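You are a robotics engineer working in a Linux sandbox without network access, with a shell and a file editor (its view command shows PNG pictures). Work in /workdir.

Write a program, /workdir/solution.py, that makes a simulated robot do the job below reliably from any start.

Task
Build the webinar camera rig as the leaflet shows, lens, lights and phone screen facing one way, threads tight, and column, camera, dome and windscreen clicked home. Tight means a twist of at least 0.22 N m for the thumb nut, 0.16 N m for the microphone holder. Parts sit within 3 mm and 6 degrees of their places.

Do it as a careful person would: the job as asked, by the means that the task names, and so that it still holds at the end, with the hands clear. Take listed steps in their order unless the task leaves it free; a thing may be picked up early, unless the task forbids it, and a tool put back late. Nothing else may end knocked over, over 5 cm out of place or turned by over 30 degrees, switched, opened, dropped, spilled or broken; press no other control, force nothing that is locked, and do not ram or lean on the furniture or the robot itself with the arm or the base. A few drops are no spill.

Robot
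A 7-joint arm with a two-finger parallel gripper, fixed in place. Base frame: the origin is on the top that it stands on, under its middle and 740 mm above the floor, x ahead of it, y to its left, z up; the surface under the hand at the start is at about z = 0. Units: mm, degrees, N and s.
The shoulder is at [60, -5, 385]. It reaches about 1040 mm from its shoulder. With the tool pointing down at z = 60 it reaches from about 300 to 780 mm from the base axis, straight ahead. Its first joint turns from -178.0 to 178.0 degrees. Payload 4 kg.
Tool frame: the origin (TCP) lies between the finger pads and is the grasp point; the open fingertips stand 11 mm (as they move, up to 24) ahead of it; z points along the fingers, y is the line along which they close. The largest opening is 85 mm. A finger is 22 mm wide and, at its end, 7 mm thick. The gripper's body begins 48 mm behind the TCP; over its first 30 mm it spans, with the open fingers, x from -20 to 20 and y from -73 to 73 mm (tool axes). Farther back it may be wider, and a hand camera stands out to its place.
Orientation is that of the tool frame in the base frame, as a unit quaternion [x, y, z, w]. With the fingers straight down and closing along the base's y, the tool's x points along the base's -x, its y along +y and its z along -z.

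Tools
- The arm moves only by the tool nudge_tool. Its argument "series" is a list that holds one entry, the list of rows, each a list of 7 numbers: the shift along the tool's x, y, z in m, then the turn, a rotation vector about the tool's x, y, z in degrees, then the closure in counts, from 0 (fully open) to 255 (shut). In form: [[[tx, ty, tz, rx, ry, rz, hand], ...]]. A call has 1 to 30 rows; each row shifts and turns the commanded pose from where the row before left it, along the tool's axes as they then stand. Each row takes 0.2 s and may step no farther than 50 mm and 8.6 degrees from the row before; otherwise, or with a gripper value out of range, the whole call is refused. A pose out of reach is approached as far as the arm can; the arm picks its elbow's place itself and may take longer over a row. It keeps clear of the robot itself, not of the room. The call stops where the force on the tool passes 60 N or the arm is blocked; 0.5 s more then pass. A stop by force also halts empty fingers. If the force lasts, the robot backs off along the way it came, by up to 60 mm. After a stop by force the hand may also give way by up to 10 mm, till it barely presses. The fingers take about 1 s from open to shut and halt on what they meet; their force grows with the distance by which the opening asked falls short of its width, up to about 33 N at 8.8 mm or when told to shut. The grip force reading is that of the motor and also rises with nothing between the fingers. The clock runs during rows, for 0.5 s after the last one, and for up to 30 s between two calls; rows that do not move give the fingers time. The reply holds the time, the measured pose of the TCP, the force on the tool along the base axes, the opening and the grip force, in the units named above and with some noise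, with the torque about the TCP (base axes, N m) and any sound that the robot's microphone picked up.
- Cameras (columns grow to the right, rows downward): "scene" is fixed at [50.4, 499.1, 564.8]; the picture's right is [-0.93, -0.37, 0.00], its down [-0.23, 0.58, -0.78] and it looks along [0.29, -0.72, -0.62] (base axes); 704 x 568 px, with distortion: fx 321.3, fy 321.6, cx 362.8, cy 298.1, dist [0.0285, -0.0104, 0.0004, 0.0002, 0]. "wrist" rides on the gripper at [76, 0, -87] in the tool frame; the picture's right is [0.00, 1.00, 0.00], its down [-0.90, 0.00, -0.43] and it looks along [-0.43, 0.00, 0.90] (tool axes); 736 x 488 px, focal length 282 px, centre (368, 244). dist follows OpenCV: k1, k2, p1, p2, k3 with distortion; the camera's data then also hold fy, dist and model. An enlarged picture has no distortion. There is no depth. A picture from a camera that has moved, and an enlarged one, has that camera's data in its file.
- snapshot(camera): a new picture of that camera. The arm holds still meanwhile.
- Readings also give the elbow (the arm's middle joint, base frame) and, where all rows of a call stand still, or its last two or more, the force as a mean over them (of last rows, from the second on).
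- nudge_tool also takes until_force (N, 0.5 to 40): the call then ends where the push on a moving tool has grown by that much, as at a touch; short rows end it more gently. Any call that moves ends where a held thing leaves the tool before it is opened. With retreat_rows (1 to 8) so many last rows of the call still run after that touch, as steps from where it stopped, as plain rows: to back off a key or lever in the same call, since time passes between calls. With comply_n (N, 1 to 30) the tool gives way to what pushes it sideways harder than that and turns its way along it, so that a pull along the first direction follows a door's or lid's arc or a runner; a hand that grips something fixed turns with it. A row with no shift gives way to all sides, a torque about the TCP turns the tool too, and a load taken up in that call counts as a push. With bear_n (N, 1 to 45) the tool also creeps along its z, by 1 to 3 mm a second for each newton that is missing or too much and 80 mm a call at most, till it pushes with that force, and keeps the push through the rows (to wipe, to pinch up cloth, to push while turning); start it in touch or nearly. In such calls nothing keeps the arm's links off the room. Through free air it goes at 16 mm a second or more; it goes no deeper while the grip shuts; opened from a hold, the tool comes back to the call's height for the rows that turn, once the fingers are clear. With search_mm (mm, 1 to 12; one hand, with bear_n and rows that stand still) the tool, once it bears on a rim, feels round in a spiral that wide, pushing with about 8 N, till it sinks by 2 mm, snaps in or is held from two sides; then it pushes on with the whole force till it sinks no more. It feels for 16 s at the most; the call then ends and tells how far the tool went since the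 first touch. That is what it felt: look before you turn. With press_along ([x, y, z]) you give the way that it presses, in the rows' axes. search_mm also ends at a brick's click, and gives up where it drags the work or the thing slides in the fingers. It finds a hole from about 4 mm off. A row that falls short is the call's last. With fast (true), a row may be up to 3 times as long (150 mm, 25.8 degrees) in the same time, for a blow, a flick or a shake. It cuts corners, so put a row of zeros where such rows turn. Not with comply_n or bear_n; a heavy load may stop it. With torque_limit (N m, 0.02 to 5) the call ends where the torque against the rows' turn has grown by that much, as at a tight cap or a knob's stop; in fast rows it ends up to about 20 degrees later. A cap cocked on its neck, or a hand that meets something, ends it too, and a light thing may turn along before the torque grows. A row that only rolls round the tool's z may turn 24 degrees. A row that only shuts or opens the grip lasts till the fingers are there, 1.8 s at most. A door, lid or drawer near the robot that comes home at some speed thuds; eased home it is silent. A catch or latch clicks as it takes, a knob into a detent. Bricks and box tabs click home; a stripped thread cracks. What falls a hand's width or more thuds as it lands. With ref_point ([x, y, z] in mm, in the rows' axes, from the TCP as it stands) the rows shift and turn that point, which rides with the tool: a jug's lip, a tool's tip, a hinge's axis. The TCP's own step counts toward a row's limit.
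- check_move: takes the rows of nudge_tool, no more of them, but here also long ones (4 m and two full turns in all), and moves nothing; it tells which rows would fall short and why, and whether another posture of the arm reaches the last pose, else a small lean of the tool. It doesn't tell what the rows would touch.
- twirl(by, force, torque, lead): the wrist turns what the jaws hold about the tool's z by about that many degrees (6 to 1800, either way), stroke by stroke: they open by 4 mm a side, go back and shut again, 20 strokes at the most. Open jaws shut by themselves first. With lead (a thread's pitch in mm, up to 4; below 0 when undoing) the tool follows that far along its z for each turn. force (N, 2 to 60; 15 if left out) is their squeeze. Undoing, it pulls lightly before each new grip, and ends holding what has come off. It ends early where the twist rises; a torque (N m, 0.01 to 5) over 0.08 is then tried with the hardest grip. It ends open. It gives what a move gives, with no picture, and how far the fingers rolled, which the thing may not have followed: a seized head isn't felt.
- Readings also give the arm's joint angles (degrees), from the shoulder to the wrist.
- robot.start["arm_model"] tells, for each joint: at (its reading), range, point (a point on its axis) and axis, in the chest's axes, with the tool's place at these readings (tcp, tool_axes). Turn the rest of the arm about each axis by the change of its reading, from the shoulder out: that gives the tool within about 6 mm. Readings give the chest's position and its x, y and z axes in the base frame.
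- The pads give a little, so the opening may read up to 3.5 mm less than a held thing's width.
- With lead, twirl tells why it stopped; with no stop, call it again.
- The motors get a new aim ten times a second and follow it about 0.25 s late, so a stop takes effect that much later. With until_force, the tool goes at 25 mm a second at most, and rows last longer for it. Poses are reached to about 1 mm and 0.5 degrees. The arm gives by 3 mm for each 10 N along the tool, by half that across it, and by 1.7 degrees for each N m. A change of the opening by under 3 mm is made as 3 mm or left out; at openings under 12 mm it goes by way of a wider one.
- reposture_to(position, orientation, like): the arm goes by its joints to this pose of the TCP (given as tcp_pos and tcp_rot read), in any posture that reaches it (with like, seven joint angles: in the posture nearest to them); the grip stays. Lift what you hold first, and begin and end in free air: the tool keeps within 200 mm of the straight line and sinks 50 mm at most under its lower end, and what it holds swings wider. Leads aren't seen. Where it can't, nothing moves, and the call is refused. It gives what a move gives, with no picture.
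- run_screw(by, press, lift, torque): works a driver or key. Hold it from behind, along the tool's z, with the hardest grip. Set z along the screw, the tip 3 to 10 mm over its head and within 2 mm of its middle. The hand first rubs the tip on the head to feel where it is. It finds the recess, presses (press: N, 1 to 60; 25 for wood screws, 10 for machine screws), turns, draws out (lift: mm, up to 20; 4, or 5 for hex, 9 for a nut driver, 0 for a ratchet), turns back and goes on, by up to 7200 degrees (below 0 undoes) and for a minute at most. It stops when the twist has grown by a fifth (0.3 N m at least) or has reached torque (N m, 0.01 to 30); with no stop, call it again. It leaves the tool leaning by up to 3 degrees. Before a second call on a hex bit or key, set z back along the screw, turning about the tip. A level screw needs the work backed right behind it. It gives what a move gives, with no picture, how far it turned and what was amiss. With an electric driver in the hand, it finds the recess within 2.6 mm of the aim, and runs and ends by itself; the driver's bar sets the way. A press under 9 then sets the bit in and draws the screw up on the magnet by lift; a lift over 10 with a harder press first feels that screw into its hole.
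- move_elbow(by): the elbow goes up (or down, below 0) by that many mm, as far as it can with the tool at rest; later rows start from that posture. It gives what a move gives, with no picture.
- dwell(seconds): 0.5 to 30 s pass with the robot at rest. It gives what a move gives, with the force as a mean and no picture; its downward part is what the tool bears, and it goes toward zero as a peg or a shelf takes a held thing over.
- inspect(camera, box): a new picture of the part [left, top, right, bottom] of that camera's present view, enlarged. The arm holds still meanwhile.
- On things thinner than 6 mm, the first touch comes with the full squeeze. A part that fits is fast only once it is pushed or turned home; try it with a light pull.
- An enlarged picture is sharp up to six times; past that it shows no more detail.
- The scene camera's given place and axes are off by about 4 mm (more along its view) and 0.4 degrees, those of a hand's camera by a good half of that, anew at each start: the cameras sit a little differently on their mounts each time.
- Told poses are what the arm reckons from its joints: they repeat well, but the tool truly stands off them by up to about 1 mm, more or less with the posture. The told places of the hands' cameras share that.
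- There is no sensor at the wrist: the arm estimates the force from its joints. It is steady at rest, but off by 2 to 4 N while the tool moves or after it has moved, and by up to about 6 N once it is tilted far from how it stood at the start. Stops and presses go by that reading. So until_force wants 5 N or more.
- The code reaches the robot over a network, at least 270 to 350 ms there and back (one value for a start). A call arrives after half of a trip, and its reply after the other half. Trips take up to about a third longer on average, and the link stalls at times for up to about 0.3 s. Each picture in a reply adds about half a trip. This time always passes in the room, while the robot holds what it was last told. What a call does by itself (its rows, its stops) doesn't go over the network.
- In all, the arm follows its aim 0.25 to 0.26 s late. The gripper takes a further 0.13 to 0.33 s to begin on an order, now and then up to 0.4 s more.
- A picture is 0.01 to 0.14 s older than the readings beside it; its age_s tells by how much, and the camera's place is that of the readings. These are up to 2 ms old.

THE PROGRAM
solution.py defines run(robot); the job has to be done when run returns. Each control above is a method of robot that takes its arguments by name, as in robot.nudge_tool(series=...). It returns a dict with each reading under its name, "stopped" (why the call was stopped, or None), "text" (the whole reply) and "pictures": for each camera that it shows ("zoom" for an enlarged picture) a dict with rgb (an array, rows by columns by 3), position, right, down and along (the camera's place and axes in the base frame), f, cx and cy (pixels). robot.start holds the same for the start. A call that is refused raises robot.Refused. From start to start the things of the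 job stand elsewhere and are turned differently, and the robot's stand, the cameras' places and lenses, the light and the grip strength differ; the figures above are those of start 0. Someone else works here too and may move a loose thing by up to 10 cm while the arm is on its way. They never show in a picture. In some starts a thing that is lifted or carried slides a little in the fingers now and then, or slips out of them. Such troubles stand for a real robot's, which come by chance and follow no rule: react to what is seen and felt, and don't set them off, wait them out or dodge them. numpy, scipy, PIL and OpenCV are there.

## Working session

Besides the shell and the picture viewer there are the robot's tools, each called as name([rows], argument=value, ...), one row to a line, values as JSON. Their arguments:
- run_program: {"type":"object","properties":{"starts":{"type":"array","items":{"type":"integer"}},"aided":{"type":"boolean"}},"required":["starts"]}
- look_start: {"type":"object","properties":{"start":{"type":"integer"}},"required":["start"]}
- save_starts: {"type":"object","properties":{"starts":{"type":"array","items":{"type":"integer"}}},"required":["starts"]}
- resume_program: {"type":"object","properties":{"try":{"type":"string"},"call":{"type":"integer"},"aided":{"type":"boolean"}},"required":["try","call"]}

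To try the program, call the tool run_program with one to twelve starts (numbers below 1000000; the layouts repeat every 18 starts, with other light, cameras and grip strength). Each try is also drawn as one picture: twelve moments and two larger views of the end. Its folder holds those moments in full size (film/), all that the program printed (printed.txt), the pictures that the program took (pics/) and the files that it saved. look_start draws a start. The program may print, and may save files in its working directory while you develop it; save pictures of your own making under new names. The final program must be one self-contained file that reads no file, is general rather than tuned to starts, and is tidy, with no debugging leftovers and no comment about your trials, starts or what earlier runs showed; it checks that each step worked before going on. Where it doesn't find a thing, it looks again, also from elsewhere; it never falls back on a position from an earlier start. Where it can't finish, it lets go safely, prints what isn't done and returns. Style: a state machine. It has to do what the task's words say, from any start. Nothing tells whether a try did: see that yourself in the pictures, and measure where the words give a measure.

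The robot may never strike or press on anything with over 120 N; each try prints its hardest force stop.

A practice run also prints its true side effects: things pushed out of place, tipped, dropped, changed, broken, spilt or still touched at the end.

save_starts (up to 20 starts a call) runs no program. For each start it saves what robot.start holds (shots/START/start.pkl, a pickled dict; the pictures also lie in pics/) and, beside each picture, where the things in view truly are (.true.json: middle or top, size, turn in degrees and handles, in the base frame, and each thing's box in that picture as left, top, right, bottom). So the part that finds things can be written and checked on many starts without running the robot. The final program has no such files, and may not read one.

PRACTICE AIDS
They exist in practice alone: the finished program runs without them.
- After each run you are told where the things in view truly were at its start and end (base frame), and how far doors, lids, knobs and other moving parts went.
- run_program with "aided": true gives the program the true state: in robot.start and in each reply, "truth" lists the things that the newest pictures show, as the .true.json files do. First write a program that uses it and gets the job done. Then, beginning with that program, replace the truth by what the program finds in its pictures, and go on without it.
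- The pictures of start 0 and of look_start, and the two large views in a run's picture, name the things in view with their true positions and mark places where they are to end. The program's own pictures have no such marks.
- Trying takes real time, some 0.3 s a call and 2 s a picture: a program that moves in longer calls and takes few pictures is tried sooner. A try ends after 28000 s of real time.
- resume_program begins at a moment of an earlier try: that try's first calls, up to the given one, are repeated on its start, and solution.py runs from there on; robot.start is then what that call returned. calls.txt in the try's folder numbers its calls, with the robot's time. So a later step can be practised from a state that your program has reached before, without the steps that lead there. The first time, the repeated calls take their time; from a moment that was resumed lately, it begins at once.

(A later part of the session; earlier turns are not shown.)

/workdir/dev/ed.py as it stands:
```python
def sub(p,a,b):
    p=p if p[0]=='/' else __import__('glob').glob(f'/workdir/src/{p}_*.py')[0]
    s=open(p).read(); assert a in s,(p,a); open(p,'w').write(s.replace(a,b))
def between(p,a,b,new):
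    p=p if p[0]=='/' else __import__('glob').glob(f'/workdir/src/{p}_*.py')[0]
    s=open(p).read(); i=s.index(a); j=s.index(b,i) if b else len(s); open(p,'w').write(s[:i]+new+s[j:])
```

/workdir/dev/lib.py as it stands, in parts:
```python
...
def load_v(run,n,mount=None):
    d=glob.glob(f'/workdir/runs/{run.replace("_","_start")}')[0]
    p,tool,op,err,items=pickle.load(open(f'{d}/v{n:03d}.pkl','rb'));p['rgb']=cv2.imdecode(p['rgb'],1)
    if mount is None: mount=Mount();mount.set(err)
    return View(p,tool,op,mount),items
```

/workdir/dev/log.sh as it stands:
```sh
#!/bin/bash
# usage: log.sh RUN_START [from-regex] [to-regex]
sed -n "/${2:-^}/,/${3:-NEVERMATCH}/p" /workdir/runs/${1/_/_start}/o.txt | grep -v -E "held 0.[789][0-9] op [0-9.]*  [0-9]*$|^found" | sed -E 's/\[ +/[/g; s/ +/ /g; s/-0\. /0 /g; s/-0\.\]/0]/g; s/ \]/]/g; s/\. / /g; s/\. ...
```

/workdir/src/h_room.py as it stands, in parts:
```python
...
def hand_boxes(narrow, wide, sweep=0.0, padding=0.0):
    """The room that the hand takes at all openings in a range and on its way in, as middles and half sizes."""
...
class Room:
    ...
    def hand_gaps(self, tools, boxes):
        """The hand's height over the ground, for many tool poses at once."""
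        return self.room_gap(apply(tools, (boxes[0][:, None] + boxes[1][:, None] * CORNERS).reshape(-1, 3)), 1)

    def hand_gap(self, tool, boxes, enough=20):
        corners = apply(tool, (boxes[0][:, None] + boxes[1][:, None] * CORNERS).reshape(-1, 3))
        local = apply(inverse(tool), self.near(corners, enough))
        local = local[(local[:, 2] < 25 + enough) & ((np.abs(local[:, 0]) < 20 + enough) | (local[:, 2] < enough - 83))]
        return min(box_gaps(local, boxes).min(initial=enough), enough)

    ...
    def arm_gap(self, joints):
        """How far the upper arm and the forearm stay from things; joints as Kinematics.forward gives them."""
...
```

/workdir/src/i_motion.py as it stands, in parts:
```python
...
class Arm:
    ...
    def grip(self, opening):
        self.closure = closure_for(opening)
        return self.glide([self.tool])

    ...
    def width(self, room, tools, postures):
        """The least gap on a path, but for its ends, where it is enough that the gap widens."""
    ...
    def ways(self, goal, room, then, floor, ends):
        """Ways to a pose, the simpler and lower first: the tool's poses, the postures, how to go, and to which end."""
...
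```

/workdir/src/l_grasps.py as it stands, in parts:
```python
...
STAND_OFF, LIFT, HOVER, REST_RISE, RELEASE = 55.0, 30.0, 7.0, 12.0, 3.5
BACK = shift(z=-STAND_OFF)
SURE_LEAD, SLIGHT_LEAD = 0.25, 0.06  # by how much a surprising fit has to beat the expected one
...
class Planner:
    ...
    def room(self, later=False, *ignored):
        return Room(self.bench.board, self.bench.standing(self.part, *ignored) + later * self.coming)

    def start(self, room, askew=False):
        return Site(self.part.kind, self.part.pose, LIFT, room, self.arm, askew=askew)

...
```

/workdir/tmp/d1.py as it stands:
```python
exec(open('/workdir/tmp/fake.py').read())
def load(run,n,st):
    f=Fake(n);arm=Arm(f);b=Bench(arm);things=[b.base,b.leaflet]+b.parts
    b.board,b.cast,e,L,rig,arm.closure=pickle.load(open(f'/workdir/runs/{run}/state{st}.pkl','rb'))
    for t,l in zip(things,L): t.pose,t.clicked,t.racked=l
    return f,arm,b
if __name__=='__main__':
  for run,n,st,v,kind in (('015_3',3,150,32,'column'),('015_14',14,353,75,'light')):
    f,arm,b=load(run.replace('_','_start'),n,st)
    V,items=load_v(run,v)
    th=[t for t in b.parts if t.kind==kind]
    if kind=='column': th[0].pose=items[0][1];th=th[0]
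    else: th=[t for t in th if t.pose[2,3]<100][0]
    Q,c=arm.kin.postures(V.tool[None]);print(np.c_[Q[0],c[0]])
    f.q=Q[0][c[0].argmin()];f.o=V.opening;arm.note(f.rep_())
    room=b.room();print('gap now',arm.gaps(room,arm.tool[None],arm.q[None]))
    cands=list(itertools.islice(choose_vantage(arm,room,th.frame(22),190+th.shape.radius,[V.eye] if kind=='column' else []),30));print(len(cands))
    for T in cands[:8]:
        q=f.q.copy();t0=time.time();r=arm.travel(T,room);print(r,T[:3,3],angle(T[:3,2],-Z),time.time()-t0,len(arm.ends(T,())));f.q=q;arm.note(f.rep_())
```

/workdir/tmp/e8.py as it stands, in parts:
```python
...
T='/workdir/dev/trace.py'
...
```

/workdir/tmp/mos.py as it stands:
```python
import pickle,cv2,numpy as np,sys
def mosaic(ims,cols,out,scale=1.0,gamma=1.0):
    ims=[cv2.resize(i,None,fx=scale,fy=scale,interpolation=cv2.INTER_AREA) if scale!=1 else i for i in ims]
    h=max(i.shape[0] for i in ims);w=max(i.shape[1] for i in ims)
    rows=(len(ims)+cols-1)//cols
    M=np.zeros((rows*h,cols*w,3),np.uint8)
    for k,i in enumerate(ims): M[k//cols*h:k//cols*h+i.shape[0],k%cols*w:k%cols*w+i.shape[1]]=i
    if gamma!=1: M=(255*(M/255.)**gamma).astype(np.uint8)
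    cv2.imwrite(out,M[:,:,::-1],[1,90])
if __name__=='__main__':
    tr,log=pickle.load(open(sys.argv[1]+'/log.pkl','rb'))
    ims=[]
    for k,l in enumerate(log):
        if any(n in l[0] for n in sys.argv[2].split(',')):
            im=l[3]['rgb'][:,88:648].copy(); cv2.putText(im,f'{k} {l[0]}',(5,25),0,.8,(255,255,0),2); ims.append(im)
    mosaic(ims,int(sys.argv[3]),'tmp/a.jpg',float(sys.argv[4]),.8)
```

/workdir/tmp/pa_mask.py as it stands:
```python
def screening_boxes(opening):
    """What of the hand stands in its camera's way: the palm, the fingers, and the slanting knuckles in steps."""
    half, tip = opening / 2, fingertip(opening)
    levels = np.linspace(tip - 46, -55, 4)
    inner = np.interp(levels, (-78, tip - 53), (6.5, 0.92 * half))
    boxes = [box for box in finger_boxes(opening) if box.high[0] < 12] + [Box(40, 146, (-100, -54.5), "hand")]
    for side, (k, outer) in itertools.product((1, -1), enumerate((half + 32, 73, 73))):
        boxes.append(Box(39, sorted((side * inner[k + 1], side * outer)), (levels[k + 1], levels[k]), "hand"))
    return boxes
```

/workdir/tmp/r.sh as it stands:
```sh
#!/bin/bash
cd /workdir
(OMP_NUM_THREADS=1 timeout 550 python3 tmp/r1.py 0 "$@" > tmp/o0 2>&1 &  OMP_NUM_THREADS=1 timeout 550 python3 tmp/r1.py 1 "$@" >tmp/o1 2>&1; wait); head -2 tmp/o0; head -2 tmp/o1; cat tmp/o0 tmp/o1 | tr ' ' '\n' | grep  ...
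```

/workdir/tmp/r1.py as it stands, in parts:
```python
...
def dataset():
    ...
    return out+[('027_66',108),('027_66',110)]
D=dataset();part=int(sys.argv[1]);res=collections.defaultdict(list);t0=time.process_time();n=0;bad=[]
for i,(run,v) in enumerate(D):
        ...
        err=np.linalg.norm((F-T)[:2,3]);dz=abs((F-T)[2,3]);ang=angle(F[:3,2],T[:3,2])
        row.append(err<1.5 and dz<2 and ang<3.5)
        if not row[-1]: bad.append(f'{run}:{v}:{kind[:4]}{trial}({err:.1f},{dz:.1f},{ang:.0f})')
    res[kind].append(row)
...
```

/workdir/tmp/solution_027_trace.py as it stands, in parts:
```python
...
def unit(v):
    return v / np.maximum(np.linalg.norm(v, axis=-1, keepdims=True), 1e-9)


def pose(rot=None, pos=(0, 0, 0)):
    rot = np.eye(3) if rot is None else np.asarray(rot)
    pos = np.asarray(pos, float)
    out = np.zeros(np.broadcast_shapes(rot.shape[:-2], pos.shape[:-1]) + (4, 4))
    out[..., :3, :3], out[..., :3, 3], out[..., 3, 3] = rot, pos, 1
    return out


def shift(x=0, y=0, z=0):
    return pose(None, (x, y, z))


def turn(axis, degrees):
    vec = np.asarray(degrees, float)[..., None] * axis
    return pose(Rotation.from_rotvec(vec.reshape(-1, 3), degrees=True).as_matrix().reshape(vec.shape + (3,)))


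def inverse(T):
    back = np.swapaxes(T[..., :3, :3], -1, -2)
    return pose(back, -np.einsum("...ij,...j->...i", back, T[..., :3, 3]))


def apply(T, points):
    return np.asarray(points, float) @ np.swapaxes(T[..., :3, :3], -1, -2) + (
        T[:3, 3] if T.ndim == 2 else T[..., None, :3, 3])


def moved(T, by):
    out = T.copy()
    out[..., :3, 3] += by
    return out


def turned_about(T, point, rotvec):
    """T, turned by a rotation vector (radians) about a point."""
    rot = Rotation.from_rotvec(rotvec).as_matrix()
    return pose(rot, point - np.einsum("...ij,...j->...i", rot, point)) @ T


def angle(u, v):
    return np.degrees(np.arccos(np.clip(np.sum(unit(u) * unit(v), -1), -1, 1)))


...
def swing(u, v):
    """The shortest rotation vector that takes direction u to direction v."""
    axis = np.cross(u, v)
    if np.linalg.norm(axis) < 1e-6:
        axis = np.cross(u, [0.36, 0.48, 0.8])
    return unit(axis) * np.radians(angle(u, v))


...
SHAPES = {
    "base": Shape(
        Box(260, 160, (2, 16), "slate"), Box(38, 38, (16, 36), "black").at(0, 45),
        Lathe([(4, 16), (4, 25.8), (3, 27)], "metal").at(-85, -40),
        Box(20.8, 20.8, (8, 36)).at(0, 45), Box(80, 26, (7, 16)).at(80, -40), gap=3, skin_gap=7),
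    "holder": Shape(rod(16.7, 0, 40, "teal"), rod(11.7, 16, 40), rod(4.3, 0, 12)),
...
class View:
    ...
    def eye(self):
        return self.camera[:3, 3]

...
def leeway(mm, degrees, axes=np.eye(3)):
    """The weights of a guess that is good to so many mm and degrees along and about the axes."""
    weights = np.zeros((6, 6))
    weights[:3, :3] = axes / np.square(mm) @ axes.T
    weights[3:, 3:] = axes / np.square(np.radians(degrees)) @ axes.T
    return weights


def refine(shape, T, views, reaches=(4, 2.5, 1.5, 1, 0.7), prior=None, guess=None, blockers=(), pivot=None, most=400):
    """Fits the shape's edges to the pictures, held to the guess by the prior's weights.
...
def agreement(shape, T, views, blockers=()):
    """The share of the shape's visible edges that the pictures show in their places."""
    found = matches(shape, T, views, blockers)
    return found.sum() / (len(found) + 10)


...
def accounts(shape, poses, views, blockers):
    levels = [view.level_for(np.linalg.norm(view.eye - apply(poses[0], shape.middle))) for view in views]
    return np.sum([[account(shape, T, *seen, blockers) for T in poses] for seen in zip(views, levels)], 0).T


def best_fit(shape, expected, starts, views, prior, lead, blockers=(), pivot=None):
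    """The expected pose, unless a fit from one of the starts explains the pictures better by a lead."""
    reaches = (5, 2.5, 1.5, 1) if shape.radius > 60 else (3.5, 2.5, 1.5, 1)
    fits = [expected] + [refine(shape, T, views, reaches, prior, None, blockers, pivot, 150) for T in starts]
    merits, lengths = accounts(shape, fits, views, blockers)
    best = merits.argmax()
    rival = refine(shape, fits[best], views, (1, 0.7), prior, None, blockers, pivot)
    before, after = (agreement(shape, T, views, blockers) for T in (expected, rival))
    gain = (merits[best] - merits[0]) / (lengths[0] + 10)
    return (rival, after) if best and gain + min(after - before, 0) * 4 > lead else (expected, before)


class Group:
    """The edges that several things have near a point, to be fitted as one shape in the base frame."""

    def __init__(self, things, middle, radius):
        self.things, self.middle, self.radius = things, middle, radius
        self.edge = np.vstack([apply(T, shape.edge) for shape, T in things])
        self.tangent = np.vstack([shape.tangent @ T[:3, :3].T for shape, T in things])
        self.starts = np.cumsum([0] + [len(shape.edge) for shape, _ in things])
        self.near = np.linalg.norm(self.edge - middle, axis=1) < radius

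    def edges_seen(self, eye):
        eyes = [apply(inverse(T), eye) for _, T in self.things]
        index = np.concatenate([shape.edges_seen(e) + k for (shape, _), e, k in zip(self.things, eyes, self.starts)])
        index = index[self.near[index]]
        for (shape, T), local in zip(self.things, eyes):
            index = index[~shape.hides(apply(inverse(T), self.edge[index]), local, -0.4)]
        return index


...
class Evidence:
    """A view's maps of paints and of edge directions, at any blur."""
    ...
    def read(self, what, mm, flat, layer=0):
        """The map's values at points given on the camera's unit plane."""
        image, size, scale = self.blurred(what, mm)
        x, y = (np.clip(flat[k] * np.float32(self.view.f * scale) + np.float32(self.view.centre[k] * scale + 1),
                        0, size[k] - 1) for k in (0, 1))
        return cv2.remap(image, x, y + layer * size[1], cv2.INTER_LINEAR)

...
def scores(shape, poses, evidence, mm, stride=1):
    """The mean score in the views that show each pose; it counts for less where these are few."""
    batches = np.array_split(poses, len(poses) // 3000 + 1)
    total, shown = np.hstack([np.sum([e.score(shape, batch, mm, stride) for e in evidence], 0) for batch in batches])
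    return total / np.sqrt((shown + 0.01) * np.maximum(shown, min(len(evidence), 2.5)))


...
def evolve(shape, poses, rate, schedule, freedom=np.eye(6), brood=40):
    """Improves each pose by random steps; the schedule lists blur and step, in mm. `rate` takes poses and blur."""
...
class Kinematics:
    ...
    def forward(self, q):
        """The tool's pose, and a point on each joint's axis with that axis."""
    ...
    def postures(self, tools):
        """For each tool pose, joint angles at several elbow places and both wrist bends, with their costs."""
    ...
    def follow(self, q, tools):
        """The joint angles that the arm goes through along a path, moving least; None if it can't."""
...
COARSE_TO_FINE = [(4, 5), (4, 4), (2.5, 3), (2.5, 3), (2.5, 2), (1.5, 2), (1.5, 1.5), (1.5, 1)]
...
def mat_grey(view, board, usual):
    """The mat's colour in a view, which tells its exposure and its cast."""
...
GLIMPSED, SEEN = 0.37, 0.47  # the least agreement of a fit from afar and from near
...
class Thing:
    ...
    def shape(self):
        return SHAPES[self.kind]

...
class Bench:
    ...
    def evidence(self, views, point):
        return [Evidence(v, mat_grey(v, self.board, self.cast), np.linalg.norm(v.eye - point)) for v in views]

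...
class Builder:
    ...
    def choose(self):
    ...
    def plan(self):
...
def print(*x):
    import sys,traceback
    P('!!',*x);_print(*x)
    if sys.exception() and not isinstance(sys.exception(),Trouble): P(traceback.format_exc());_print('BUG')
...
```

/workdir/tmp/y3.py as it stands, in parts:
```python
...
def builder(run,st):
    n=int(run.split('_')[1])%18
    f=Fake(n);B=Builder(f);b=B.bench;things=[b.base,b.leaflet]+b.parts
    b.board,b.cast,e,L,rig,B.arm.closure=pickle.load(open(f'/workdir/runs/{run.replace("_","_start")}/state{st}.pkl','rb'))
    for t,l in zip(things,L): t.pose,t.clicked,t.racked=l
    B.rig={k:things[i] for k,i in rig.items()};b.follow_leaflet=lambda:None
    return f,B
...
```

```bash
cd /workdir && cat > tmp/y4.py <<'E'
import sys;sys.argv=['','none'][:1]+['zz_0'];exec(open('/workdir/tmp/y3.py').read())
f,B=builder('027_66',299);arm=B.arm;B.choose();part=B.part;print(apply(inverse(B.bench.board),part.middle),part.middle,B.bench.board[:3,3],arm.q)
import cProfile,pstats
pr=cProfile.Profile();pr.enable();B.plan();pr.disable();pstats.Stats(pr).sort_stats('cumtime').print_stats(14)
m=B.move;tool=m.start@m.grasp;room=B.bench.room();arm.grip(m.width+2*m.slack)
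Q,c=arm.kin.postures((tool@BACK)[None])
for q,k in zip(Q[0],c[0]):
    if np.isfinite(k):
        P=arm.kin.follow(q,[tool@BACK,tool,moved(tool,LIFT*Z)]);print(q.round(),round(k,1),P is not None and [round(room.arm_gap(arm.kin.forward(p)[1])) for p in P])
ends=arm.ends(tool@BACK,room,[tool,moved(tool,LIFT*Z)]);print(len(ends))
print([round(arm.width(room,t,p)) for t,p,g,e in arm.ways(tool@BACK,room,[tool,moved(tool,LIFT*Z)],0,ends)])
E
OMP_NUM_THREADS=1 timeout 500 python3 tmp/y4.py 2>&1 | cut -c1-170 | grep -v "^$"
```

```text
[-432.79   63.82    8.66] [ 331.03 -122.83    9.32] [394.7  309.97  -0.11] [  -8.3   33.5   29.5   83.9  -17.2   67.  -139.6]
         8502891 function calls in 51.079 seconds
   Ordered by: cumulative time
   List reduced from 226 to 14 due to restriction <14>
   ncalls  tottime  percall  cumtime  percall filename:lineno(function)
        1    0.000    0.000   51.079   51.079 /workdir/src/n_builder.py:128(plan)
        1    0.001    0.001   51.078   51.078 /workdir/src/l_grasps.py:374(onward)
     4389    0.176    0.000   49.907    0.011 /workdir/src/l_grasps.py:184(costs)
     7276    5.729    0.001   49.561    0.007 /workdir/src/l_grasps.py:209(spin_costs)
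       49    0.032    0.001   42.029    0.858 /workdir/src/l_grasps.py:256(best_move)
        1    0.000    0.000   41.475   41.475 /workdir/src/l_grasps.py:387(relay)
        1    0.003    0.003   41.474   41.474 /workdir/src/l_grasps.py:305(best_relay)
    21520    7.095    0.000   15.479    0.001 /workdir/src/l_grasps.py:86(gaps)
    11004    0.153    0.000   14.398    0.001 /workdir/src/h_room.py:49(hand_gaps)
   626845   12.380    0.000   12.380    0.000 {method 'reduce' of 'numpy.ufunc' objects}
    15280    0.780    0.000   12.020    0.001 /workdir/src/h_room.py:38(room_gap)
    15280    2.603    0.000    8.737    0.001 /workdir/src/h_room.py:34(ground)
[-19.  45.   0. 119.  10.  31.  29.] 0.1 [94, 84, 88]
[ -4.  46.  21. 119. -19.  32.  57.] 0.1 [159, 144, 156]
[-33.  46. -21. 119.  34.  36.   5.] 0.1 [20, 20, 19]
[  8.  52.  39. 119. -41.  39.  79.] 0.4 [159, 159, 159]
[-46.  52. -39. 119.  51.  46. -11.] 0.4 [-48, -50, -49]
[ 19.  63.  59. 119. -58.  54.  96.] 1.1 [159, 159, 159]
[-57.  63. -59. 119.  64.  62. -24.] 1.1 [-122, -129, -126]
[ -19.   45.    0.  119. -170.  -31. -151.] 3.6 [95, 84, 89]
[  -4.   46.   21.  119.  161.  -32. -123.] 2.3 [159, 145, 157]
[   8.   52.   39.  119.  139.  -39. -101.] 1.9 [159, 159, 159]
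[ -46.   52.  -39.  119. -129.  -46.  169.] 3.6 [-47, -50, -49]
[ 19.  63.  59. 119. 122. -54. -84.] 2.6 [159, 159, 159]
[ -57.   63.  -59.  119. -116.  -62.  156.] 2.7 [-122, -129, -126]
3
[-37, -37, -37, -37, -37, -37, -37, -37, -37, -37, -37, -39, -39, -39, -39, -39, -39, -39, -39, -39, -40, -40, -45, -45, -45, -45, -45, -45, -45, -45, -45, -45, -45, -63,
```

```bash
cd /workdir && sed -i '/cProfile/d' tmp/y4.py && sed -i 's/^m=B.move;/import os\nif os.path.exists("tmp\/m.pkl"): B.move=pickle.load(open("tmp\/m.pkl","rb"))\nelse: B.plan();pickle.dump(B.move,open("tmp\/m.pkl","wb"))\nm=B.move;/' tmp/y4.py && cat >> tmp/y4.py <<'E'
t,p,g,e=next(arm.ways(tool@BACK,room,[tool,moved(tool,LIFT*Z)],0,ends))
boxes=hand_boxes(37,37)
print(np.c_[t[:,:3,3],room.hand_gaps(t,boxes),[room.hand_gap(x,boxes) for x in t],[room.arm_gap(arm.kin.forward(q)[1]) for q in p[:len(t)]]].round())
print(apply(inverse(B.bench.board),tool[:3,3]),angle(tool[:3,2],-Z))
E
OMP_NUM_THREADS=1 timeout 500 python3 tmp/y4.py 2>&1 | cut -c1-170 | grep -v "^$" | tail -32
```

```text
[-432.79   63.82    8.66] [ 331.03 -122.83    9.32] [394.7  309.97  -0.11] [  -8.3   33.5   29.5   83.9  -17.2   67.  -139.6]
Traceback (most recent call last):
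  File "/workdir/tmp/y4.py", line 5, in <module>
    else: B.plan();pickle.dump(B.move,open("tmp/m.pkl","wb"))
                   ~~~~~~~~~~~^^^^^^^^^^^^^^^^^^^^^^^^^^^^^^^
_pickle.PicklingError: Can't pickle <class 'x.Move'>: import of module 'x' failed
```

```bash
cd /workdir && rm tmp/m.pkl; sed -i 's/B.move=pickle.load(open("tmp\/m.pkl","rb"))/B.move=Move.__new__(Move);B.move.__dict__=pickle.load(open("tmp\/m.pkl","rb"))/; s/pickle.dump(B.move,/pickle.dump(B.move.__dict__,/' tmp/y4.py; OMP_NUM_THREADS=1 timeout 500 python3 tmp/y4.py 2>&1 | cut -c1-170 | grep -v "^$" | tail -n +16
```

```text
[-37, -37, -37, -37, -37, -37, -37, -37, -37, -37, -37, -39, -39, -39, -39, -39, -39, -39, -39, -39, -40, -40, -45, -45, -45, -45, -45, -45, -45, -45, -45, -45, -45, -63,
[[ 516. -222.  300.  -46.   20.  154.]
 [ 516. -222.  300.  -46.   20.  154.]
 [ 516. -222.  300.  -46.   20.  154.]
 [ 512. -220.  295.  -45.   20.  154.]
 [ 508. -218.  290.  -43.   20.  155.]
 [ 504. -215.  285.  -41.   20.  154.]
 [ 500. -213.  280.  -38.   20.  154.]
 [ 496. -211.  275.  -36.   20.  153.]
 [ 492. -208.  269.  -34.   20.  152.]
 [ 488. -206.  264.  -36.   20.  151.]
 [ 484. -204.  259.  -36.   20.  150.]
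 [ 480. -201.  254.  -37.   20.  149.]
 [ 476. -199.  249.  -37.   20.  148.]
 [ 472. -197.  244.  -36.   20.  146.]
 [ 468. -194.  238.  -34.   20.  145.]
 [ 463. -192.  233.  -33.   20.  143.]
 [ 459. -190.  228.  -32.   20.  141.]
 [ 455. -187.  223.  -32.   20.  139.]
 [ 451. -185.  218.  -32.   20.  137.]
 [ 447. -183.  213.  -31.   20.  135.]
 [ 443. -180.  207.  -29.   20.  133.]
 [ 439. -178.  202.  -26.   20.  130.]
 [ 435. -176.  197.  -23.   20.  128.]
 [ 431. -173.  192.  -21.   20.  125.]
 [ 427. -171.  187.  -19.   20.  122.]
 [ 423. -169.  182.  -16.   20.  119.]
 [ 419. -166.  177.  -12.   20.  116.]
 [ 415. -164.  171.   -8.   20.  112.]
 [ 411. -161.  166.   -3.   20.  109.]
 [ 407. -159.  161.    3.   20.  105.]
 [ 403. -157.  156.    7.   20.  101.]
 [ 399. -154.  151.   10.   20.   97.]
 [ 395. -152.  146.   15.   20.   93.]
 [ 391. -150.  140.   20.   20.   88.]
 [ 387. -147.  135.   26.   20.   83.]
 [ 383. -145.  130.   32.   20.   78.]
 [ 379. -143.  125.   35.   20.   73.]
 [ 375. -140.  120.   36.   20.   68.]
 [ 370. -138.  115.   39.   20.   62.]
 [ 366. -136.  110.   41.   20.   56.]
 [ 362. -133.  104.   45.   20.   50.]
 [ 358. -131.   99.   46.   20.   44.]
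 [ 354. -129.   94.   47.   20.   38.]
 [ 350. -126.   89.   49.   20.   31.]
 [ 346. -124.   84.   51.   20.   24.]
 [ 346. -124.   84.   51.   20.   24.]
 [ 346. -124.   84.   51.   20.   24.]]
[-434.19   62.54   29.87] 14.609047914394104
```

```bash
cd /workdir && W=190 dev/log.sh 027_66 "== right light" | grep -v "hardest press" | sed -n 1,70p
```

```text
== right light call 453 base [0 0 0][0 0 0] t 1350.90 cpu 628 real 2394
 examine light 0.75 [308 21 19] tilt 91 [0.8 0 -0.7][0.3 -0.5 0.2] [91 92]
 plan rest 3.15 tilt 1>0 w 56.0 slack 7.0 at [18.8 15.1 45] [-104.4 -77.7 20.1] cpu 634
 confirm False 0.28 [0 0 0][0 0 0] 93
!! right light: the part has moved
 examine light 0.74 [336 32 20] tilt 89 [-10.5 27.5 0.2][-1.4 0.3 -1] [94 95 96]
 plan rest 3.52 tilt 1>0 w 56.0 slack 7.0 at [22 12 45] [-104.4 -77.7 20.1] cpu 642
 confirm True 0.79 [-0.2 0.2 0.4][0.4 0.3 -0.1] 97
 held SLID 0.86 op 55.90 [-0.4 0 0.8][0.4 2.5 -0.1] 98
 examine light 0.80 [-136 -97 20] tilt 89 [0.7 0.1 -0.9][-0.6 -0.6 0.1] [100 101]
 plan final 3.28 tilt 44>45 w 74.0 slack 7.0 at [0 11 41.9] cpu 646
 confirm True 0.79 [0.1 -0.1 0.2][0.4 0.1 0] 102
 held SLID 0.80 op 74.00 [-3.3 0.4 2.1][-1.2 -11.3 -0.9] 104
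 aligned: seat moved [0.5 0.1 0] off [10.9 1.4 32.3][0.7 -11.3 1.4]
 aligned: seat moved [0.7 0.2 0] off [-0.4 0.4 20.3][-0.2 -0.3 0.1]
 NOT IN [0.7 -1.1 20.6][-0.1 0.2 -0.2] 
 held SLID 0.83 op 74.00 [0.4 -0.2 1.3][-0.5 12.7 -0.6] 107
 aligned: seat moved [0.3 0.4 -0.1] off [-6.6 -1.5 20.3][0.1 12.8 0.5]
 held SLID 0.86 op 74.00 [-0.3 0.1 0.8][0.5 0.2 0.2] 108
 held 0.79 op 74.00 [0 0.1 -2.1][0.3 -12.8 0.5] 109
 aligned: seat moved [-0.2 0.6 -0.2] off [6.6 0.1 22.1][0 -12.9 -0.5]
 held SLID 0.84 op 74.00 [0.6 -0.2 2][-0.4 15.9 -0.6] 110
 aligned: seat moved [0.5 0.5 -0.1] off [-9.7 0.1 29.7][-0.1 16.1 0.9]
 held 0.79 op 74.00 [-0.6 0.2 -2][0.5 -15.9 0.6] 111
 aligned: seat moved [0.2 0.3 0] off [9 -0.1 32.7][-0.3 -16 -0.9]
 held SLID 0.83 op 74.00 [0 -0.2 2.3][-0.4 12.9 -0.4] 112
 aligned: seat moved [0.5 0.2 -0.1] off [-7 -0.6 29.6][0 13 0.8]
 held 0.79 op 74.00 [0.1 0.2 -2.3][0.3 -12.9 0.4] 113
 aligned: seat moved [0.6 0.2 0] off [6.1 0.4 32.5][0 -12.8 -0.7]
 held SLID 0.86 op 74.00 [-0.1 -0.2 2.3][-0.2 13.6 -0.2] 114
 held 0.78 op 74.00 [0.1 0.2 -2.3][-0.2 -14 0.1] 115
!! Not done: right light left diffuser right diffuser cradle microphone phone windscreen
```

```bash
cd /workdir && W=190 dev/log.sh 027_69 "== windscreen" | sed 's/hardest press of.*//' | grep -v "\[\] t=.*\] *$" | sed -n 38,75p
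```

```text
 held 0.67 op 16.40 136
 held 0.64 op 16.40 137
 aligned: seat moved [0.4 0 0] off [0.3 -0.4 28.1][-0.1 0.5 0]
 #644 [] t=1561 h=25.4 F=[0.2 1.7 0.8] row 2: the held thing left the tool 
 #647 [10] t=1568 h=2.2 F=[1.0 0.7 1.3] 
 seat True 0.51 [-0.2 -0.4 22.9][-5.3 3.8 -3] [138 139]
!! windscreen: the part sits 2.0 mm aside 22.9 mm high and 6.6 degrees askew
 plan final 1.19 tilt 6>0 w 36.0 slack 7.0 at [0 0 22.1] cpu 295
 confirm True 0.51 [2 1.8 -0.1][3.2 -3.7 0.4] 140
 #660 [9] t=1591 z=148.1 F=[0.9 1.2 0.0] 
 #662 [14] t=1595 h=53.2 F=[0.7 0.8 -0.4] 
 held SLID 0.66 op 16.80 [0.3 0.1 5.4][0.1 -5.3 0] 141
 #664 [14] t=1597 h=56.5 F=[0.9 0.7 -1.1] 
 held 0.65 op 16.40 142
 held 0.69 op 16.80 143
 held SLID 0.32 op 18.00 [1.6 0.1 -1.4][0.3 -22.5 0] 144
 aligned: seat moved [-0.4 -0.3 -0.1] off [9.3 10.6 41.7][19.6 -13.2 0.2]
!! windscreen: the arm fell short on its way (None)
 held 0.42 op 19.20 145
 #678 [14] t=1634 h=60.6 F=[-0.1 0.4 -0.6] row 11: TOUCH 
!! windscreen: the arm fell short on its way (stopped in row 11: the force on the tool changed by as much as was asked; the commanded pose now lies on the row's line as far along as the tool
 held 0.36 op 18.80 146
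 #681 [14] t=1638 h=60.1 F=[0.3 0.8 0.6] row 1: TOUCH 
!! windscreen: the arm fell short on its way (stopped in row 1: the force on the tool changed by as much as was asked; the commanded pose now lies on the row's line as far along as the tool 
 held 0.31 op 19.20 147
 #684 [14] t=1643 h=59.8 F=[1.3 0.4 0.1] row 1: TOUCH 
!! windscreen: the arm fell short on its way (stopped in row 1: the force on the tool changed by as much as was asked; the commanded pose now lies on the row's line as far along as the tool 
 held 0.26 op 18.80 148
 #687 [14] t=1648 h=59.4 F=[-0.2 2.1 -0.9] row 1: TOUCH 
!! windscreen: the arm fell short on its way (stopped in row 1: the force on the tool changed by as much as was asked; the commanded pose now lies on the row's line as far along as the tool 
 held 0.30 op 18.80 149
 #690 [14] t=1653 h=58.8 F=[0.8 1.9 -0.5] row 1: TOUCH 
!! windscreen: the arm fell short on its way (stopped in row 1: the force on the tool changed by as much as was asked; the commanded pose now lies on the row's line as far along as the tool 
 held 0.24 op 18.80 150
 #693 [14] t=1658 h=58.7 F=[-1.6 2.1 -1.4] row 1: TOUCH 
!! windscreen: the arm fell short on its way (stopped in row 1: the force on the tool changed by as much as was asked; the commanded pose now lies on the row's line as far along as the tool 
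 held 0.19 op 18.80 151
 #696 [14] t=1662 h=58.1 F=[-0.6 2.4 -0.8] row 1: TOUCH 
```

```bash
cd /workdir && cat runs/02[4-7]_*/o.txt | grep "^  review" | python3 -c "
import sys,re,collections
d=collections.defaultdict(list)
for l in sys.stdin:
    m=re.match(r'  review (.*?) ([\d.]+) (\d+) \[(.*?)\]',l)
    d[m[1]].append((float(m[2]),int(m[3]),round(sum(float(x)**2 for x in m[4].split())**.5,1)))
for k,v in d.items(): print(k,len(v),sorted(v)[:3],'max shift',max(x[2] for x in v),'min n',min(x[1] for x in v))
"; cat runs/02[4-7]_*/o.txt | grep "^!!" | sed 's/[0-9.]\+/N/g' | cut -c1-90 | sort | uniq -c | sort -rn
```

```text
base 21 [(0.61, 1188, 1.4), (0.63, 1115, 1.5), (0.65, 1178, 1.0)] max shift 1.5 min n 943
microphone holder 21 [(0.59, 179, 1.1), (0.7, 285, 0.6), (0.71, 174, 1.2)] max shift 1.6 min n 174
microphone 21 [(0.36, 7, 0.6), (0.48, 116, 6.2), (0.57, 39, 1.6)] max shift 6.2 min n 7
windscreen 21 [(0.65, 433, 1.0), (0.68, 477, 0.3), (0.74, 433, 1.2)] max shift 2.0 min n 333
column 15 [(0.62, 359, 2.4), (0.63, 369, 2.3), (0.67, 311, 1.8)] max shift 4.2 min n 265
crossbar 15 [(0.74, 922, 1.3), (0.75, 918, 0.6), (0.78, 917, 0.5)] max shift 1.3 min n 917
washer 15 [(0.2, 46, 1.9), (0.44, 48, 0.8), (0.65, 30, 0.8)] max shift 1.9 min n 30
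thumb nut 15 [(0.67, 328, 0.3), (0.73, 324, 1.5), (0.73, 325, 1.0)] max shift 1.5 min n 309
camera 15 [(0.6, 719, 0.1), (0.63, 803, 1.0), (0.64, 611, 1.7)] max shift 1.7 min n 535
dome 15 [(0.55, 278, 0.4), (0.58, 243, 1.6), (0.65, 315, 0.5)] max shift 1.6 min n 243
left light 15 [(0.6, 1176, 0.7), (0.61, 1144, 1.1), (0.64, 1179, 0.2)] max shift 1.5 min n 1096
right light 15 [(0.57, 1162, 0.7), (0.6, 1286, 0.7), (0.66, 1171, 0.8)] max shift 1.8 min n 1091
left diffuser 15 [(0.72, 355, 1.1), (0.76, 285, 1.7), (0.77, 287, 0.9)] max shift 1.8 min n 273
right diffuser 15 [(0.71, 286, 1.2), (0.73, 426, 0.8), (0.77, 289, 0.6)] max shift 1.6 min n 281
cradle 15 [(0.66, 512, 2.5), (0.68, 508, 1.8), (0.68, 592, 1.7)] max shift 2.9 min n 350
phone 15 [(0.53, 397, 1.5), (0.58, 584, 2.1), (0.61, 717, 1.6)] max shift 2.1 min n 397
     21 !! The rig is builtN
      8 !! windscreen: the arm fell short on its way (stopped in row N: the force on the tool chan
      6 !! right light: no clear way with the part
      5 !! dome: the arm fell short on its way (stopped in row N: the arm was blocked (upper arm o
      3 !! cradle: the part has moved
      2 !! windscreen: the part isn't to be seen
      2 !! windscreen: the part isn't on its seat
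      2 !! windscreen: the hand met something on its way in
      2 !! right light: the part has moved
      2 !! dome: the hand met something on its way in
      2 !! camera: the part isn't to be seen
      2 !! camera: the part has moved
      2 !! Not done: right light, left diffuser, right diffuser, cradle, microphone, phone, windsc
      1 !! windscreen: the part sits N mm aside, N mm high and N degrees askew
      1 !! windscreen: the arm fell short on its way (None)
      1 !! windscreen: no clear way to the part
      1 !! thumb nut: the part isn't to be seen
      1 !! thumb nut: the part has moved
      1 !! right light: the part isn't to be seen
      1 !! phone: the part sits N mm aside, N mm high and N degrees askew
      1 !! microphone holder: the part has moved
      1 !! left light: the part has slipped out
      1 !! left light: the part has left the fingers
      1 !! left light: the part doesn't go in
      1 !! dome: the arm fell short on its way (the arm was blocked (upper arm on something outsid
      1 !! dome: the arm fell short on its way (None)
      1 !! crossbar: the part sits N mm aside, N mm high and N degrees askew
      1 !! camera: the part has slipped out
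      1 !! camera: the part has left the fingers
      1 !! Not done: windscreen
```

```bash
cd /workdir && python3 - <<'E'
exec(open('/workdir/dev/ed.py').read())
between('d','def screening_boxes','@functools.cache',open('/workdir/tmp/pa_mask.py').read().rstrip()+'\n\n\n')
E
cat > tmp/pa_ring.py <<'E'
def best_fit(shape, expected, starts, views, prior, lead, blockers=(), pivot=None):
    reaches = (5, 2.5, 1.5, 1) if shape.radius > 60 else (3.5, 2.5, 1.5, 1)
    fits = [expected] + [refine(shape, T, views, reaches, prior, None, blockers, pivot, 150) for T in starts]
    merits, lengths = accounts(shape, fits, views, blockers)
    merits=merits/(lengths[0]+10)
    order=[k for k in np.argsort(-merits) if k][:TOP]
    rivals=[refine(shape, fits[k], views, (1, 0.7), prior, None, blockers, pivot) for k in order]
    after=np.array([agreement(shape, T, views, blockers) for T in rivals])
    before=agreement(shape, expected, views, blockers)
    k=np.argmax(merits[order]+WA*after)
    gain=merits[order[k]]-merits[0]
    return (rivals[k], after[k]) if gain + min(after[k] - before, 0) * 4 + max(after[k]-before,0)*WP > lead else (expected, before)

def fit_held(shape, T, evidence, lead, askew=False, blockers=()):
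    view, axes = evidence.view, evidence.view.tool[:3, :3]
    pads, closing = apply(view.tool, 10 * Z), axes[:, 1]
    down = unit(closing * closing[2] - Z + 0.05 * axes[:, 2])
    pivot, free = apply(inverse(T), pads), leeway([2, 0.4, 2], [1.5, 5, 1.5], axes)
    stayed = refine(shape, T, [view], (1.5, 1, 0.7), leeway([0.5, 0.4, 0.5], 1, axes), None, blockers, pivot)
    starts = [moved(T, mm * down) for mm in (0, 3.5, 7, 11, 16, -3.5)]
    starts += [moved(T, mm * turn(closing,a)[:3,:3]@down) for mm,a in itertools.product((4,8),RING)]
    starts += [turned_about(T, pads, np.radians(degrees) * closing) for degrees in (6, -6, 14, -14)]
    fit, merit = best_fit(shape, stayed, starts, [view], free, lead, blockers, pivot)
    if merit < SEEN + 0.1 or askew:
        freedom = np.diag([1.0] * 6 if askew else [1, 0.1, 1, 0.1, 1, 0.1]) @ np.kron(np.eye(2), axes.T)
        starts = np.array([turned_about(T, pads, np.radians(degrees) * closing) for degrees in range(-75, 76, 15)])
        starts = evolve(shape, starts, lambda tried, blur: scores(shape, tried, [evidence], blur),
                        COARSE_TO_FINE, freedom)[0]
        fit = best_fit(shape, fit, starts, [view], free, SURE_LEAD, blockers, pivot)[0]
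    slid = fit is not stayed
    if shape.round:
        fit = pose(turned_about(T, T[:3, 3], swing(T[:3, 2], fit[:3, 2]))[:3, :3], fit[:3, 3])
    return fit, slid
TOP,WA,WP,RING=4,2,0,(-80,-40,40,80)
E
time tmp/r.sh tmp/pa_ring.py; cat tmp/o0 tmp/o1 | tr ' ' '\n' | grep "2(" | tr '\n' ' '
```

```text
{'holder': (8, 8, 8, 8), 'crossbar': (9, 9, 8, 9), 'nut': (8, 8, 6, 6), 'dome': (7, 7, 5, 1), 'light': (17, 17, 16, 15), 'diffuser': (16, 16, 15, 14), 'phone': (10, 10, 5, 7), 'column': (6, 6, 4, 3), 'washer': (8, 8, 8, 5), 'camera': (10, 10, 10, 10), 'cradle': (3, 3, 3, 3), 'microphone': (6, 5, 2, 2)}
all 108 [107  90  83] s/fit 0.37
{'column': (4, 4, 0, 2), 'washer': (8, 8, 7, 7), 'camera': (8, 8, 7, 7), 'light': (16, 16, 13, 12), 'diffuser': (16, 16, 13, 14), 'microphone': (7, 5, 5, 4), 'holder': (10, 10, 9, 10), 'crossbar': (10, 10, 10, 9), 'nut': (9, 9, 4, 4), 'dome': (8, 8, 5, 3), 'cradle': (4, 4, 2, 2), 'phone': (7, 7, 3, 4)}
all 107 [105  78  78] s/fit 0.38
026_64:112:micr0(1.4,2.1,1) 025_58:126:micr0(2.5,2.4,0) 026_73:128:micr0(1.5,2.3,1) 
025_54:69:dome2(1.9,1.2,0) 025_54:152:phon2(1.6,1.2,1) 025_57:56:dome2(1.5,1.1,0) 025_58:15:colu2(1.6,0.8,0) 025_58:25:wash2(3.7,5.0,1) 025_59:67:ligh2(1.6,0.6,2) 026_60:22:colu2(1.8,1.0,1) 026_60:32:wash2(1.4,2.8,13) 026_60:76:ligh2(0.8,2.1,4) 026_61:49:dome2(2.4,1.6,1) 026_61:107:micr2(6.0,0.1,2) 026_62:114:micr2(5.1,0.0,3) 026_63:88:diff2(1.0,2.0,3) 026_64:24:colu2(0.6,4.3,1) 026_64:112:micr2(0.7,3.7,5) 026_73:32:nut2(3.8,0.5,0) 026_73:50:dome2(0.9,1.6,5) 026_73:135:phon2(2.8,1.8,1) 027_66:76:dome2(1.9,1.2,1) 027_68:57:dome2(2.9,2.0,1) 027_68:98:diff2(2.2,4.3,1) 027_69:26:wash2(3.5,5.1,1) 027_69:109:micr2(3.1,7.4,2) 027_70:49:nut2(2.2,1.7,1) 027_70:129:phon2(1.6,1.7,1) 025_54:37:wash2(1.4,2.1,0) 025_54:145:micr2(4.0,0.3,1) 025_55:34:nut2(4.6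,0.5,0) 025_55:52:dome2(4.6,2.0,3) 025_57:49:came2(2.6,0.6,0) 025_57:69:ligh2(1.6,0.2,2) 025_58:50:dome2(1.8,1.1,1) 025_58:93:ligh2(2.7,0.4,3) 025_58:126:micr2(2.7,2.4,0) 026_60:40:nut2(5.0,0.5,0) 026_60:95:diff2(2.2,0.5,1) 026_62:22:cros2(3.9,0.9,1) 026_62:34:nut2(1.8,1.3,0) 026_63:35:nut2(2.2,0.9,1) 026_63:56:dome2(1.6,1.1,0) 026_64:44:nut2(3.6,2.8,1) 026_64:61:dome2(2.3,1.5,0) 026_64:81:ligh2(1.1,1.6,5) 026_73:128:micr2(1.3,2.1,1) 027_65:106:diff2(1.1,2.3,3) 027_65:128:phon2(0.5,0.5,4) 027_67:15:colu2(7.6,2.2,3) 027_67:50:dome2(5.8,3.4,3) 027_67:110:phon2(0.4,4.3,0) 027_68:105:crad2(1.1,1.3,5) 027_68:118:phon2(3.0,0.8,4) 
real	2m2.878s
user	4m0.238s
sys	0m1.037s
```

```bash
cd /workdir && python3 - <<'E'
s=open('tmp/r1.py').read()
s=s.replace("        row.append(err<1.5 and dz<2 and ang<3.5)\n","        row.append(err<1.5 and dz<2 and ang<3.5);G[trial]+=err>3 or ang>5 or dz>4\n").replace("D=dataset();","G=[0,0,0];D=dataset();").replace("'s/fit'","'gross',G,'s/fit'")
open('tmp/r1.py','w').write(s)
E
sed -i 's/head -2 tmp\/o0; head -2 tmp\/o1;/sed -n 2p tmp\/o0; sed -n 2p tmp\/o1;/' tmp/r.sh
tmp/r.sh
for v in "1,0,0,(-80,-40,40,80)" "4,1,0,(-60,60)" "4,2,1,(-80,-40,40,80)"; do echo "TOP,WA,WP,RING=$v" > tmp/pa_v.py; echo $v; tmp/r.sh tmp/pa_ring.py tmp/pa_v.py; done
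```

```text
all 108 [107  90  59] gross [np.int64(0), np.int64(5), np.int64(24)] s/fit 0.22
all 107 [107  83  62] gross [np.int64(0), np.int64(7), np.int64(28)] s/fit 0.23
026_60:22:colu0(2.7,1.4,3) 
1,0,0,(-80,-40,40,80)
all 108 [107  87  78] gross [np.int64(0), np.int64(5), np.int64(10)] s/fit 0.35
all 107 [105  79  75] gross [np.int64(0), np.int64(10), np.int64(11)] s/fit 0.36
026_64:112:micr0(1.4,2.1,1) 025_58:126:micr0(2.5,2.4,0) 026_73:128:micr0(1.5,2.3,1) 
4,1,0,(-60,60)
all 108 [106  92  76] gross [np.int64(0), np.int64(4), np.int64(14)] s/fit 0.34
all 107 [105  78  78] gross [np.int64(0), np.int64(11), np.int64(16)] s/fit 0.33
026_60:22:colu0(2.7,1.4,3) 026_64:112:micr0(1.8,2.6,2) 025_58:126:micr0(2.6,2.4,0) 026_73:128:micr0(1.6,2.4,1) 
4,2,1,(-80,-40,40,80)
all 108 [107  95  87] gross [np.int64(0), np.int64(3), np.int64(7)] s/fit 0.36
all 107 [103  77  82] gross [np.int64(2), np.int64(8), np.int64(7)] s/fit 0.38
026_64:112:micr0(1.4,2.1,1) 025_58:126:micr0(2.5,2.4,0) 026_73:128:micr0(1.5,2.3,1) 027_67:15:colu0(7.6,2.8,3) 027_70:29:colu0(4.3,2.4,2) 
```

```bash
cd /workdir && cat > tmp/r2.py <<'E'
exec(open('/workdir/dev/lib.py').read())
for patch in sys.argv[1:]: exec(open(patch).read())
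run='027_66';sh=SHAPES['light']
def H(v): V,it=load_v(run,v);return inverse(V.tool)@it[0][1]
board=pickle.load(open('/workdir/runs/027_start66/state453.pkl','rb'))
c=shift(*sh.middle)
def d(A,B): A,B=A@c,B@c;return f"{(B-A)[:3,3].round(1)}{Rotation.from_matrix(B[:3,:3]@A[:3,:3].T).as_rotvec(degrees=True).round(1)}"
H0=H(103);print('true slide',d(H0,H(108)),d(H0,H(110)))
for v in range(104,116):
    V,items=load_v(run,v);bl=[(SHAPES[k],P) for k,P in items[1:]];T=V.tool@H0
    e=Evidence(V,mat_grey(V,board[0],board[1]),np.linalg.norm(V.eye-apply(T,sh.middle)))
    F,slid=fit_held(sh,T,e,SURE_LEAD,False,bl)
    P=[refine(sh,V.tool@H(k),[V],(1,.7),leeway([2,.4,2],[1.5,5,1.5],V.tool[:3,:3]),None,bl) for k in (104,108)];m,L=accounts(sh,P,[V],bl)
    print(v,slid,d(H0,inverse(V.tool)@F),round(agreement(sh,F,[V],bl),2),'| wrong/right',(m/L[0]).round(2),[round(agreement(sh,x,[V],bl),2) for x in P],L.round(),(V.tool[:3,:3].T@-Z).round(2))
E
OMP_NUM_THREADS=1 timeout 300 python3 tmp/r2.py > tmp/o0 & OMP_NUM_THREADS=1 timeout 300 python3 tmp/r2.py tmp/pa_ring.py > tmp/o1; wait; cat tmp/o0; cut -d'|' -f1 tmp/o1
```

```text
true slide [-3.3  0.3  4.2][-1.6  1.5 -1.1] [-2.8  0.3  4.1][-1.8  4.6 -1.2]
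104 True [-2.4 -0.1  3.4][0.8 3.3 0.6] 0.84 | wrong/right [0.57 0.6 ] [np.float64(0.85), np.float64(0.87)] [392. 298.] [ 0.71 -0.01  0.7 ]
105 True [0.8 0.3 1.4][-0.7 14.5 -0.3] 0.73 | wrong/right [0.37 0.57] [np.float64(0.79), np.float64(0.84)] [407. 309.] [0.57 0.01 0.82]
106 True [0.7 0.1 1.4][-0.6 14.6 -0.2] 0.71 | wrong/right [0.45 0.58] [np.float64(0.81), np.float64(0.83)] [406. 311.] [0.57 0.   0.82]
107 True [-2.2  0.1  3. ][-0.6  3.9 -0.4] 0.84 | wrong/right [0.41 0.58] [np.float64(0.8), np.float64(0.83)] [405. 309.] [0.56 0.01 0.83]
108 True [-2.3 -0.   3.2][0.6 3.4 0.4] 0.85 | wrong/right [0.43 0.67] [np.float64(0.84), np.float64(0.88)] [392. 298.] [0.73 0.01 0.68]
109 True [-0.6 -0.2  2.3][1.  8.8 1.2] 0.78 | wrong/right [0.56 0.58] [np.float64(0.81), np.float64(0.88)] [392. 298.] [0.73 0.   0.68]
110 True [0.6 0.3 1.6][-1.2 12.9 -1.3] 0.76 | wrong/right [0.38 0.58] [np.float64(0.81), np.float64(0.84)] [407. 309.] [0.56 0.01 0.83]
111 True [-2.3  0.1  3. ][-0.5  3.3 -0.4] 0.8 | wrong/right [0.5 0.6] [np.float64(0.84), np.float64(0.88)] [406. 309.] [0.77 0.   0.64]
112 True [ 0.8 -0.1  1.3][-0.6 14.5 -0.3] 0.73 | wrong/right [0.39 0.58] [np.float64(0.81), np.float64(0.84)] [407. 309.] [0.56 0.   0.83]
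113 True [-3.  -0.3  1.5][  0.7 -11.2   0.1] 0.81 | wrong/right [0.58 0.61] [np.float64(0.84), np.float64(0.88)] [392. 298.] [ 0.73 -0.    0.68]
114 True [-2.4 -0.1  3.3][1.1 3.9 0.8] 0.82 | wrong/right [0.53 0.76] [np.float64(0.85), np.float64(0.88)] [392. 296.] [ 0.73 -0.    0.68]
115 True [-3.5  0.4  4.4][-2.5  3.5 -2. ] 0.81 | wrong/right [0.42 0.61] [np.float64(0.77), np.float64(0.82)] [403. 306.] [-0.67  0.01  0.74]
true slide [-3.3  0.3  4.2][-1.6  1.5 -1.1] [-2.8  0.3  4.1][-1.8  4.6 -1.2]
104 True [-3.3  0.   4.3][-0.6  1.6 -0.5] 0.88 
105 True [-3.5  0.1  4.5][-0.5  1.5 -0.3] 0.85 
106 True [-3.2 -0.2  4.1][0.7 2.  0.3] 0.82 
107 True [-2.6  0.2  3.5][-2.   3.8 -1.2] 0.85 
108 True [-3.3  0.   4.2][-0.6  1.5 -0.5] 0.88 
109 True [-3.3  0.1  4.2][-0.5  1.7 -0.3] 0.88 
110 True [-2.5  0.2  3.4][-2.1  3.9 -1.4] 0.86 
111 True [-3.1  0.3  3.9][-1.8  1.6 -1.2] 0.87 
112 True [-3.4  0.1  4.3][-0.5  1.4 -0.2] 0.86 
113 True [-3.3  0.   4.3][-0.6  1.5 -0.4] 0.89 
114 True [-3.4  0.   4.4][-0.5  2.1 -0.3] 0.89 
115 True [-3.5  0.4  4.4][-2.5  3.5 -2. ] 0.81 
```

```bash
cd /workdir && grep -n "best_fit" src/*.py | cut -c1-150; cat > tmp/e2.py <<'E'
exec(open('/workdir/dev/ed.py').read())
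between('e',"    best = merits.argmax()\n","class Group",'''    gains = (merits[1:] - merits[0]) / (lengths[0] + 10)
    before, rivals = agreement(shape, expected, views, blockers), []
    for k in np.argsort(-gains)[:4]:
        rival = refine(shape, fits[k + 1], views, (1, 0.7), prior, None, blockers, pivot)
        rivals.append((gains[k], rival, agreement(shape, rival, views, blockers)))
    gain, rival, after = max(rivals, key=lambda r: r[0] + 2 * r[2])
    return (rival, after) if gain + min(after - before, 0) * 4 > lead else (expected, before)


''')
sub('l','''    if merit < SEEN + 0.1 or askew:
''','''    if fit is not stayed or lead < SURE_LEAD:  # it may have slid while the hand was turned another way
        starts = [fit] + [moved(T, mm * apply(turn(closing, way), down)) for mm in (4, 8) for way in (-80, -40, 40, 80)]
        fit, merit = best_fit(shape, stayed, starts, [view], free, lead, blockers, pivot)
    if merit < SEEN + 0.1 or askew:
''')
E
python3 tmp/e2.py; tmp/r.sh;  OMP_NUM_THREADS=1 timeout 300 python3 tmp/r2.py | cut -d'|' -f1
```

```text
src/e_views.py:258:def best_fit(shape, expected, starts, views, prior, lead, blockers=(), pivot=None):
src/k_bench.py:234:            T, merit = best_fit(shape, seated, starts, views, prior, SLIGHT_LEAD, others, foot)
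src/l_grasps.py:151:    fit, merit = best_fit(shape, stayed, starts, [view], free, lead, blockers, pivot)
src/l_grasps.py:157:        fit = best_fit(shape, fit, starts, [view], free, SURE_LEAD, blockers, pivot)[0]
all 108 [107  87  80] gross [np.int64(0), np.int64(3), np.int64(11)] s/fit 0.38
all 107 [106  75  77] gross [np.int64(0), np.int64(8), np.int64(13)] s/fit 0.4
026_64:112:micr0(1.4,2.1,1) 025_58:126:micr0(2.5,2.4,0) 
true slide [-3.3  0.3  4.2][-1.6  1.5 -1.1] [-2.8  0.3  4.1][-1.8  4.6 -1.2]
104 True [-3.3  0.   4.3][-0.6  1.6 -0.5] 0.88 
105 True [-3.5  0.1  4.5][-0.5  1.5 -0.3] 0.85 
106 True [-3.2 -0.2  4.1][0.7 2.  0.3] 0.82 
107 True [-2.6  0.2  3.5][-2.   3.8 -1.2] 0.85 
108 True [-3.3  0.   4.2][-0.6  1.5 -0.5] 0.88 
109 True [-3.3  0.1  4.2][-0.5  1.7 -0.3] 0.88 
110 True [-2.5  0.2  3.4][-2.1  3.9 -1.4] 0.86 
111 True [-3.1  0.3  3.9][-1.8  1.6 -1.2] 0.87 
112 True [-3.4  0.1  4.3][-0.5  1.4 -0.2] 0.86 
113 True [-3.3  0.   4.3][-0.6  1.5 -0.4] 0.89 
114 True [-3.4  0.   4.4][-0.5  2.1 -0.3] 0.89 
115 True [-2.9  0.2  3.9][-1.9  3.8 -1.1] 0.83 
```

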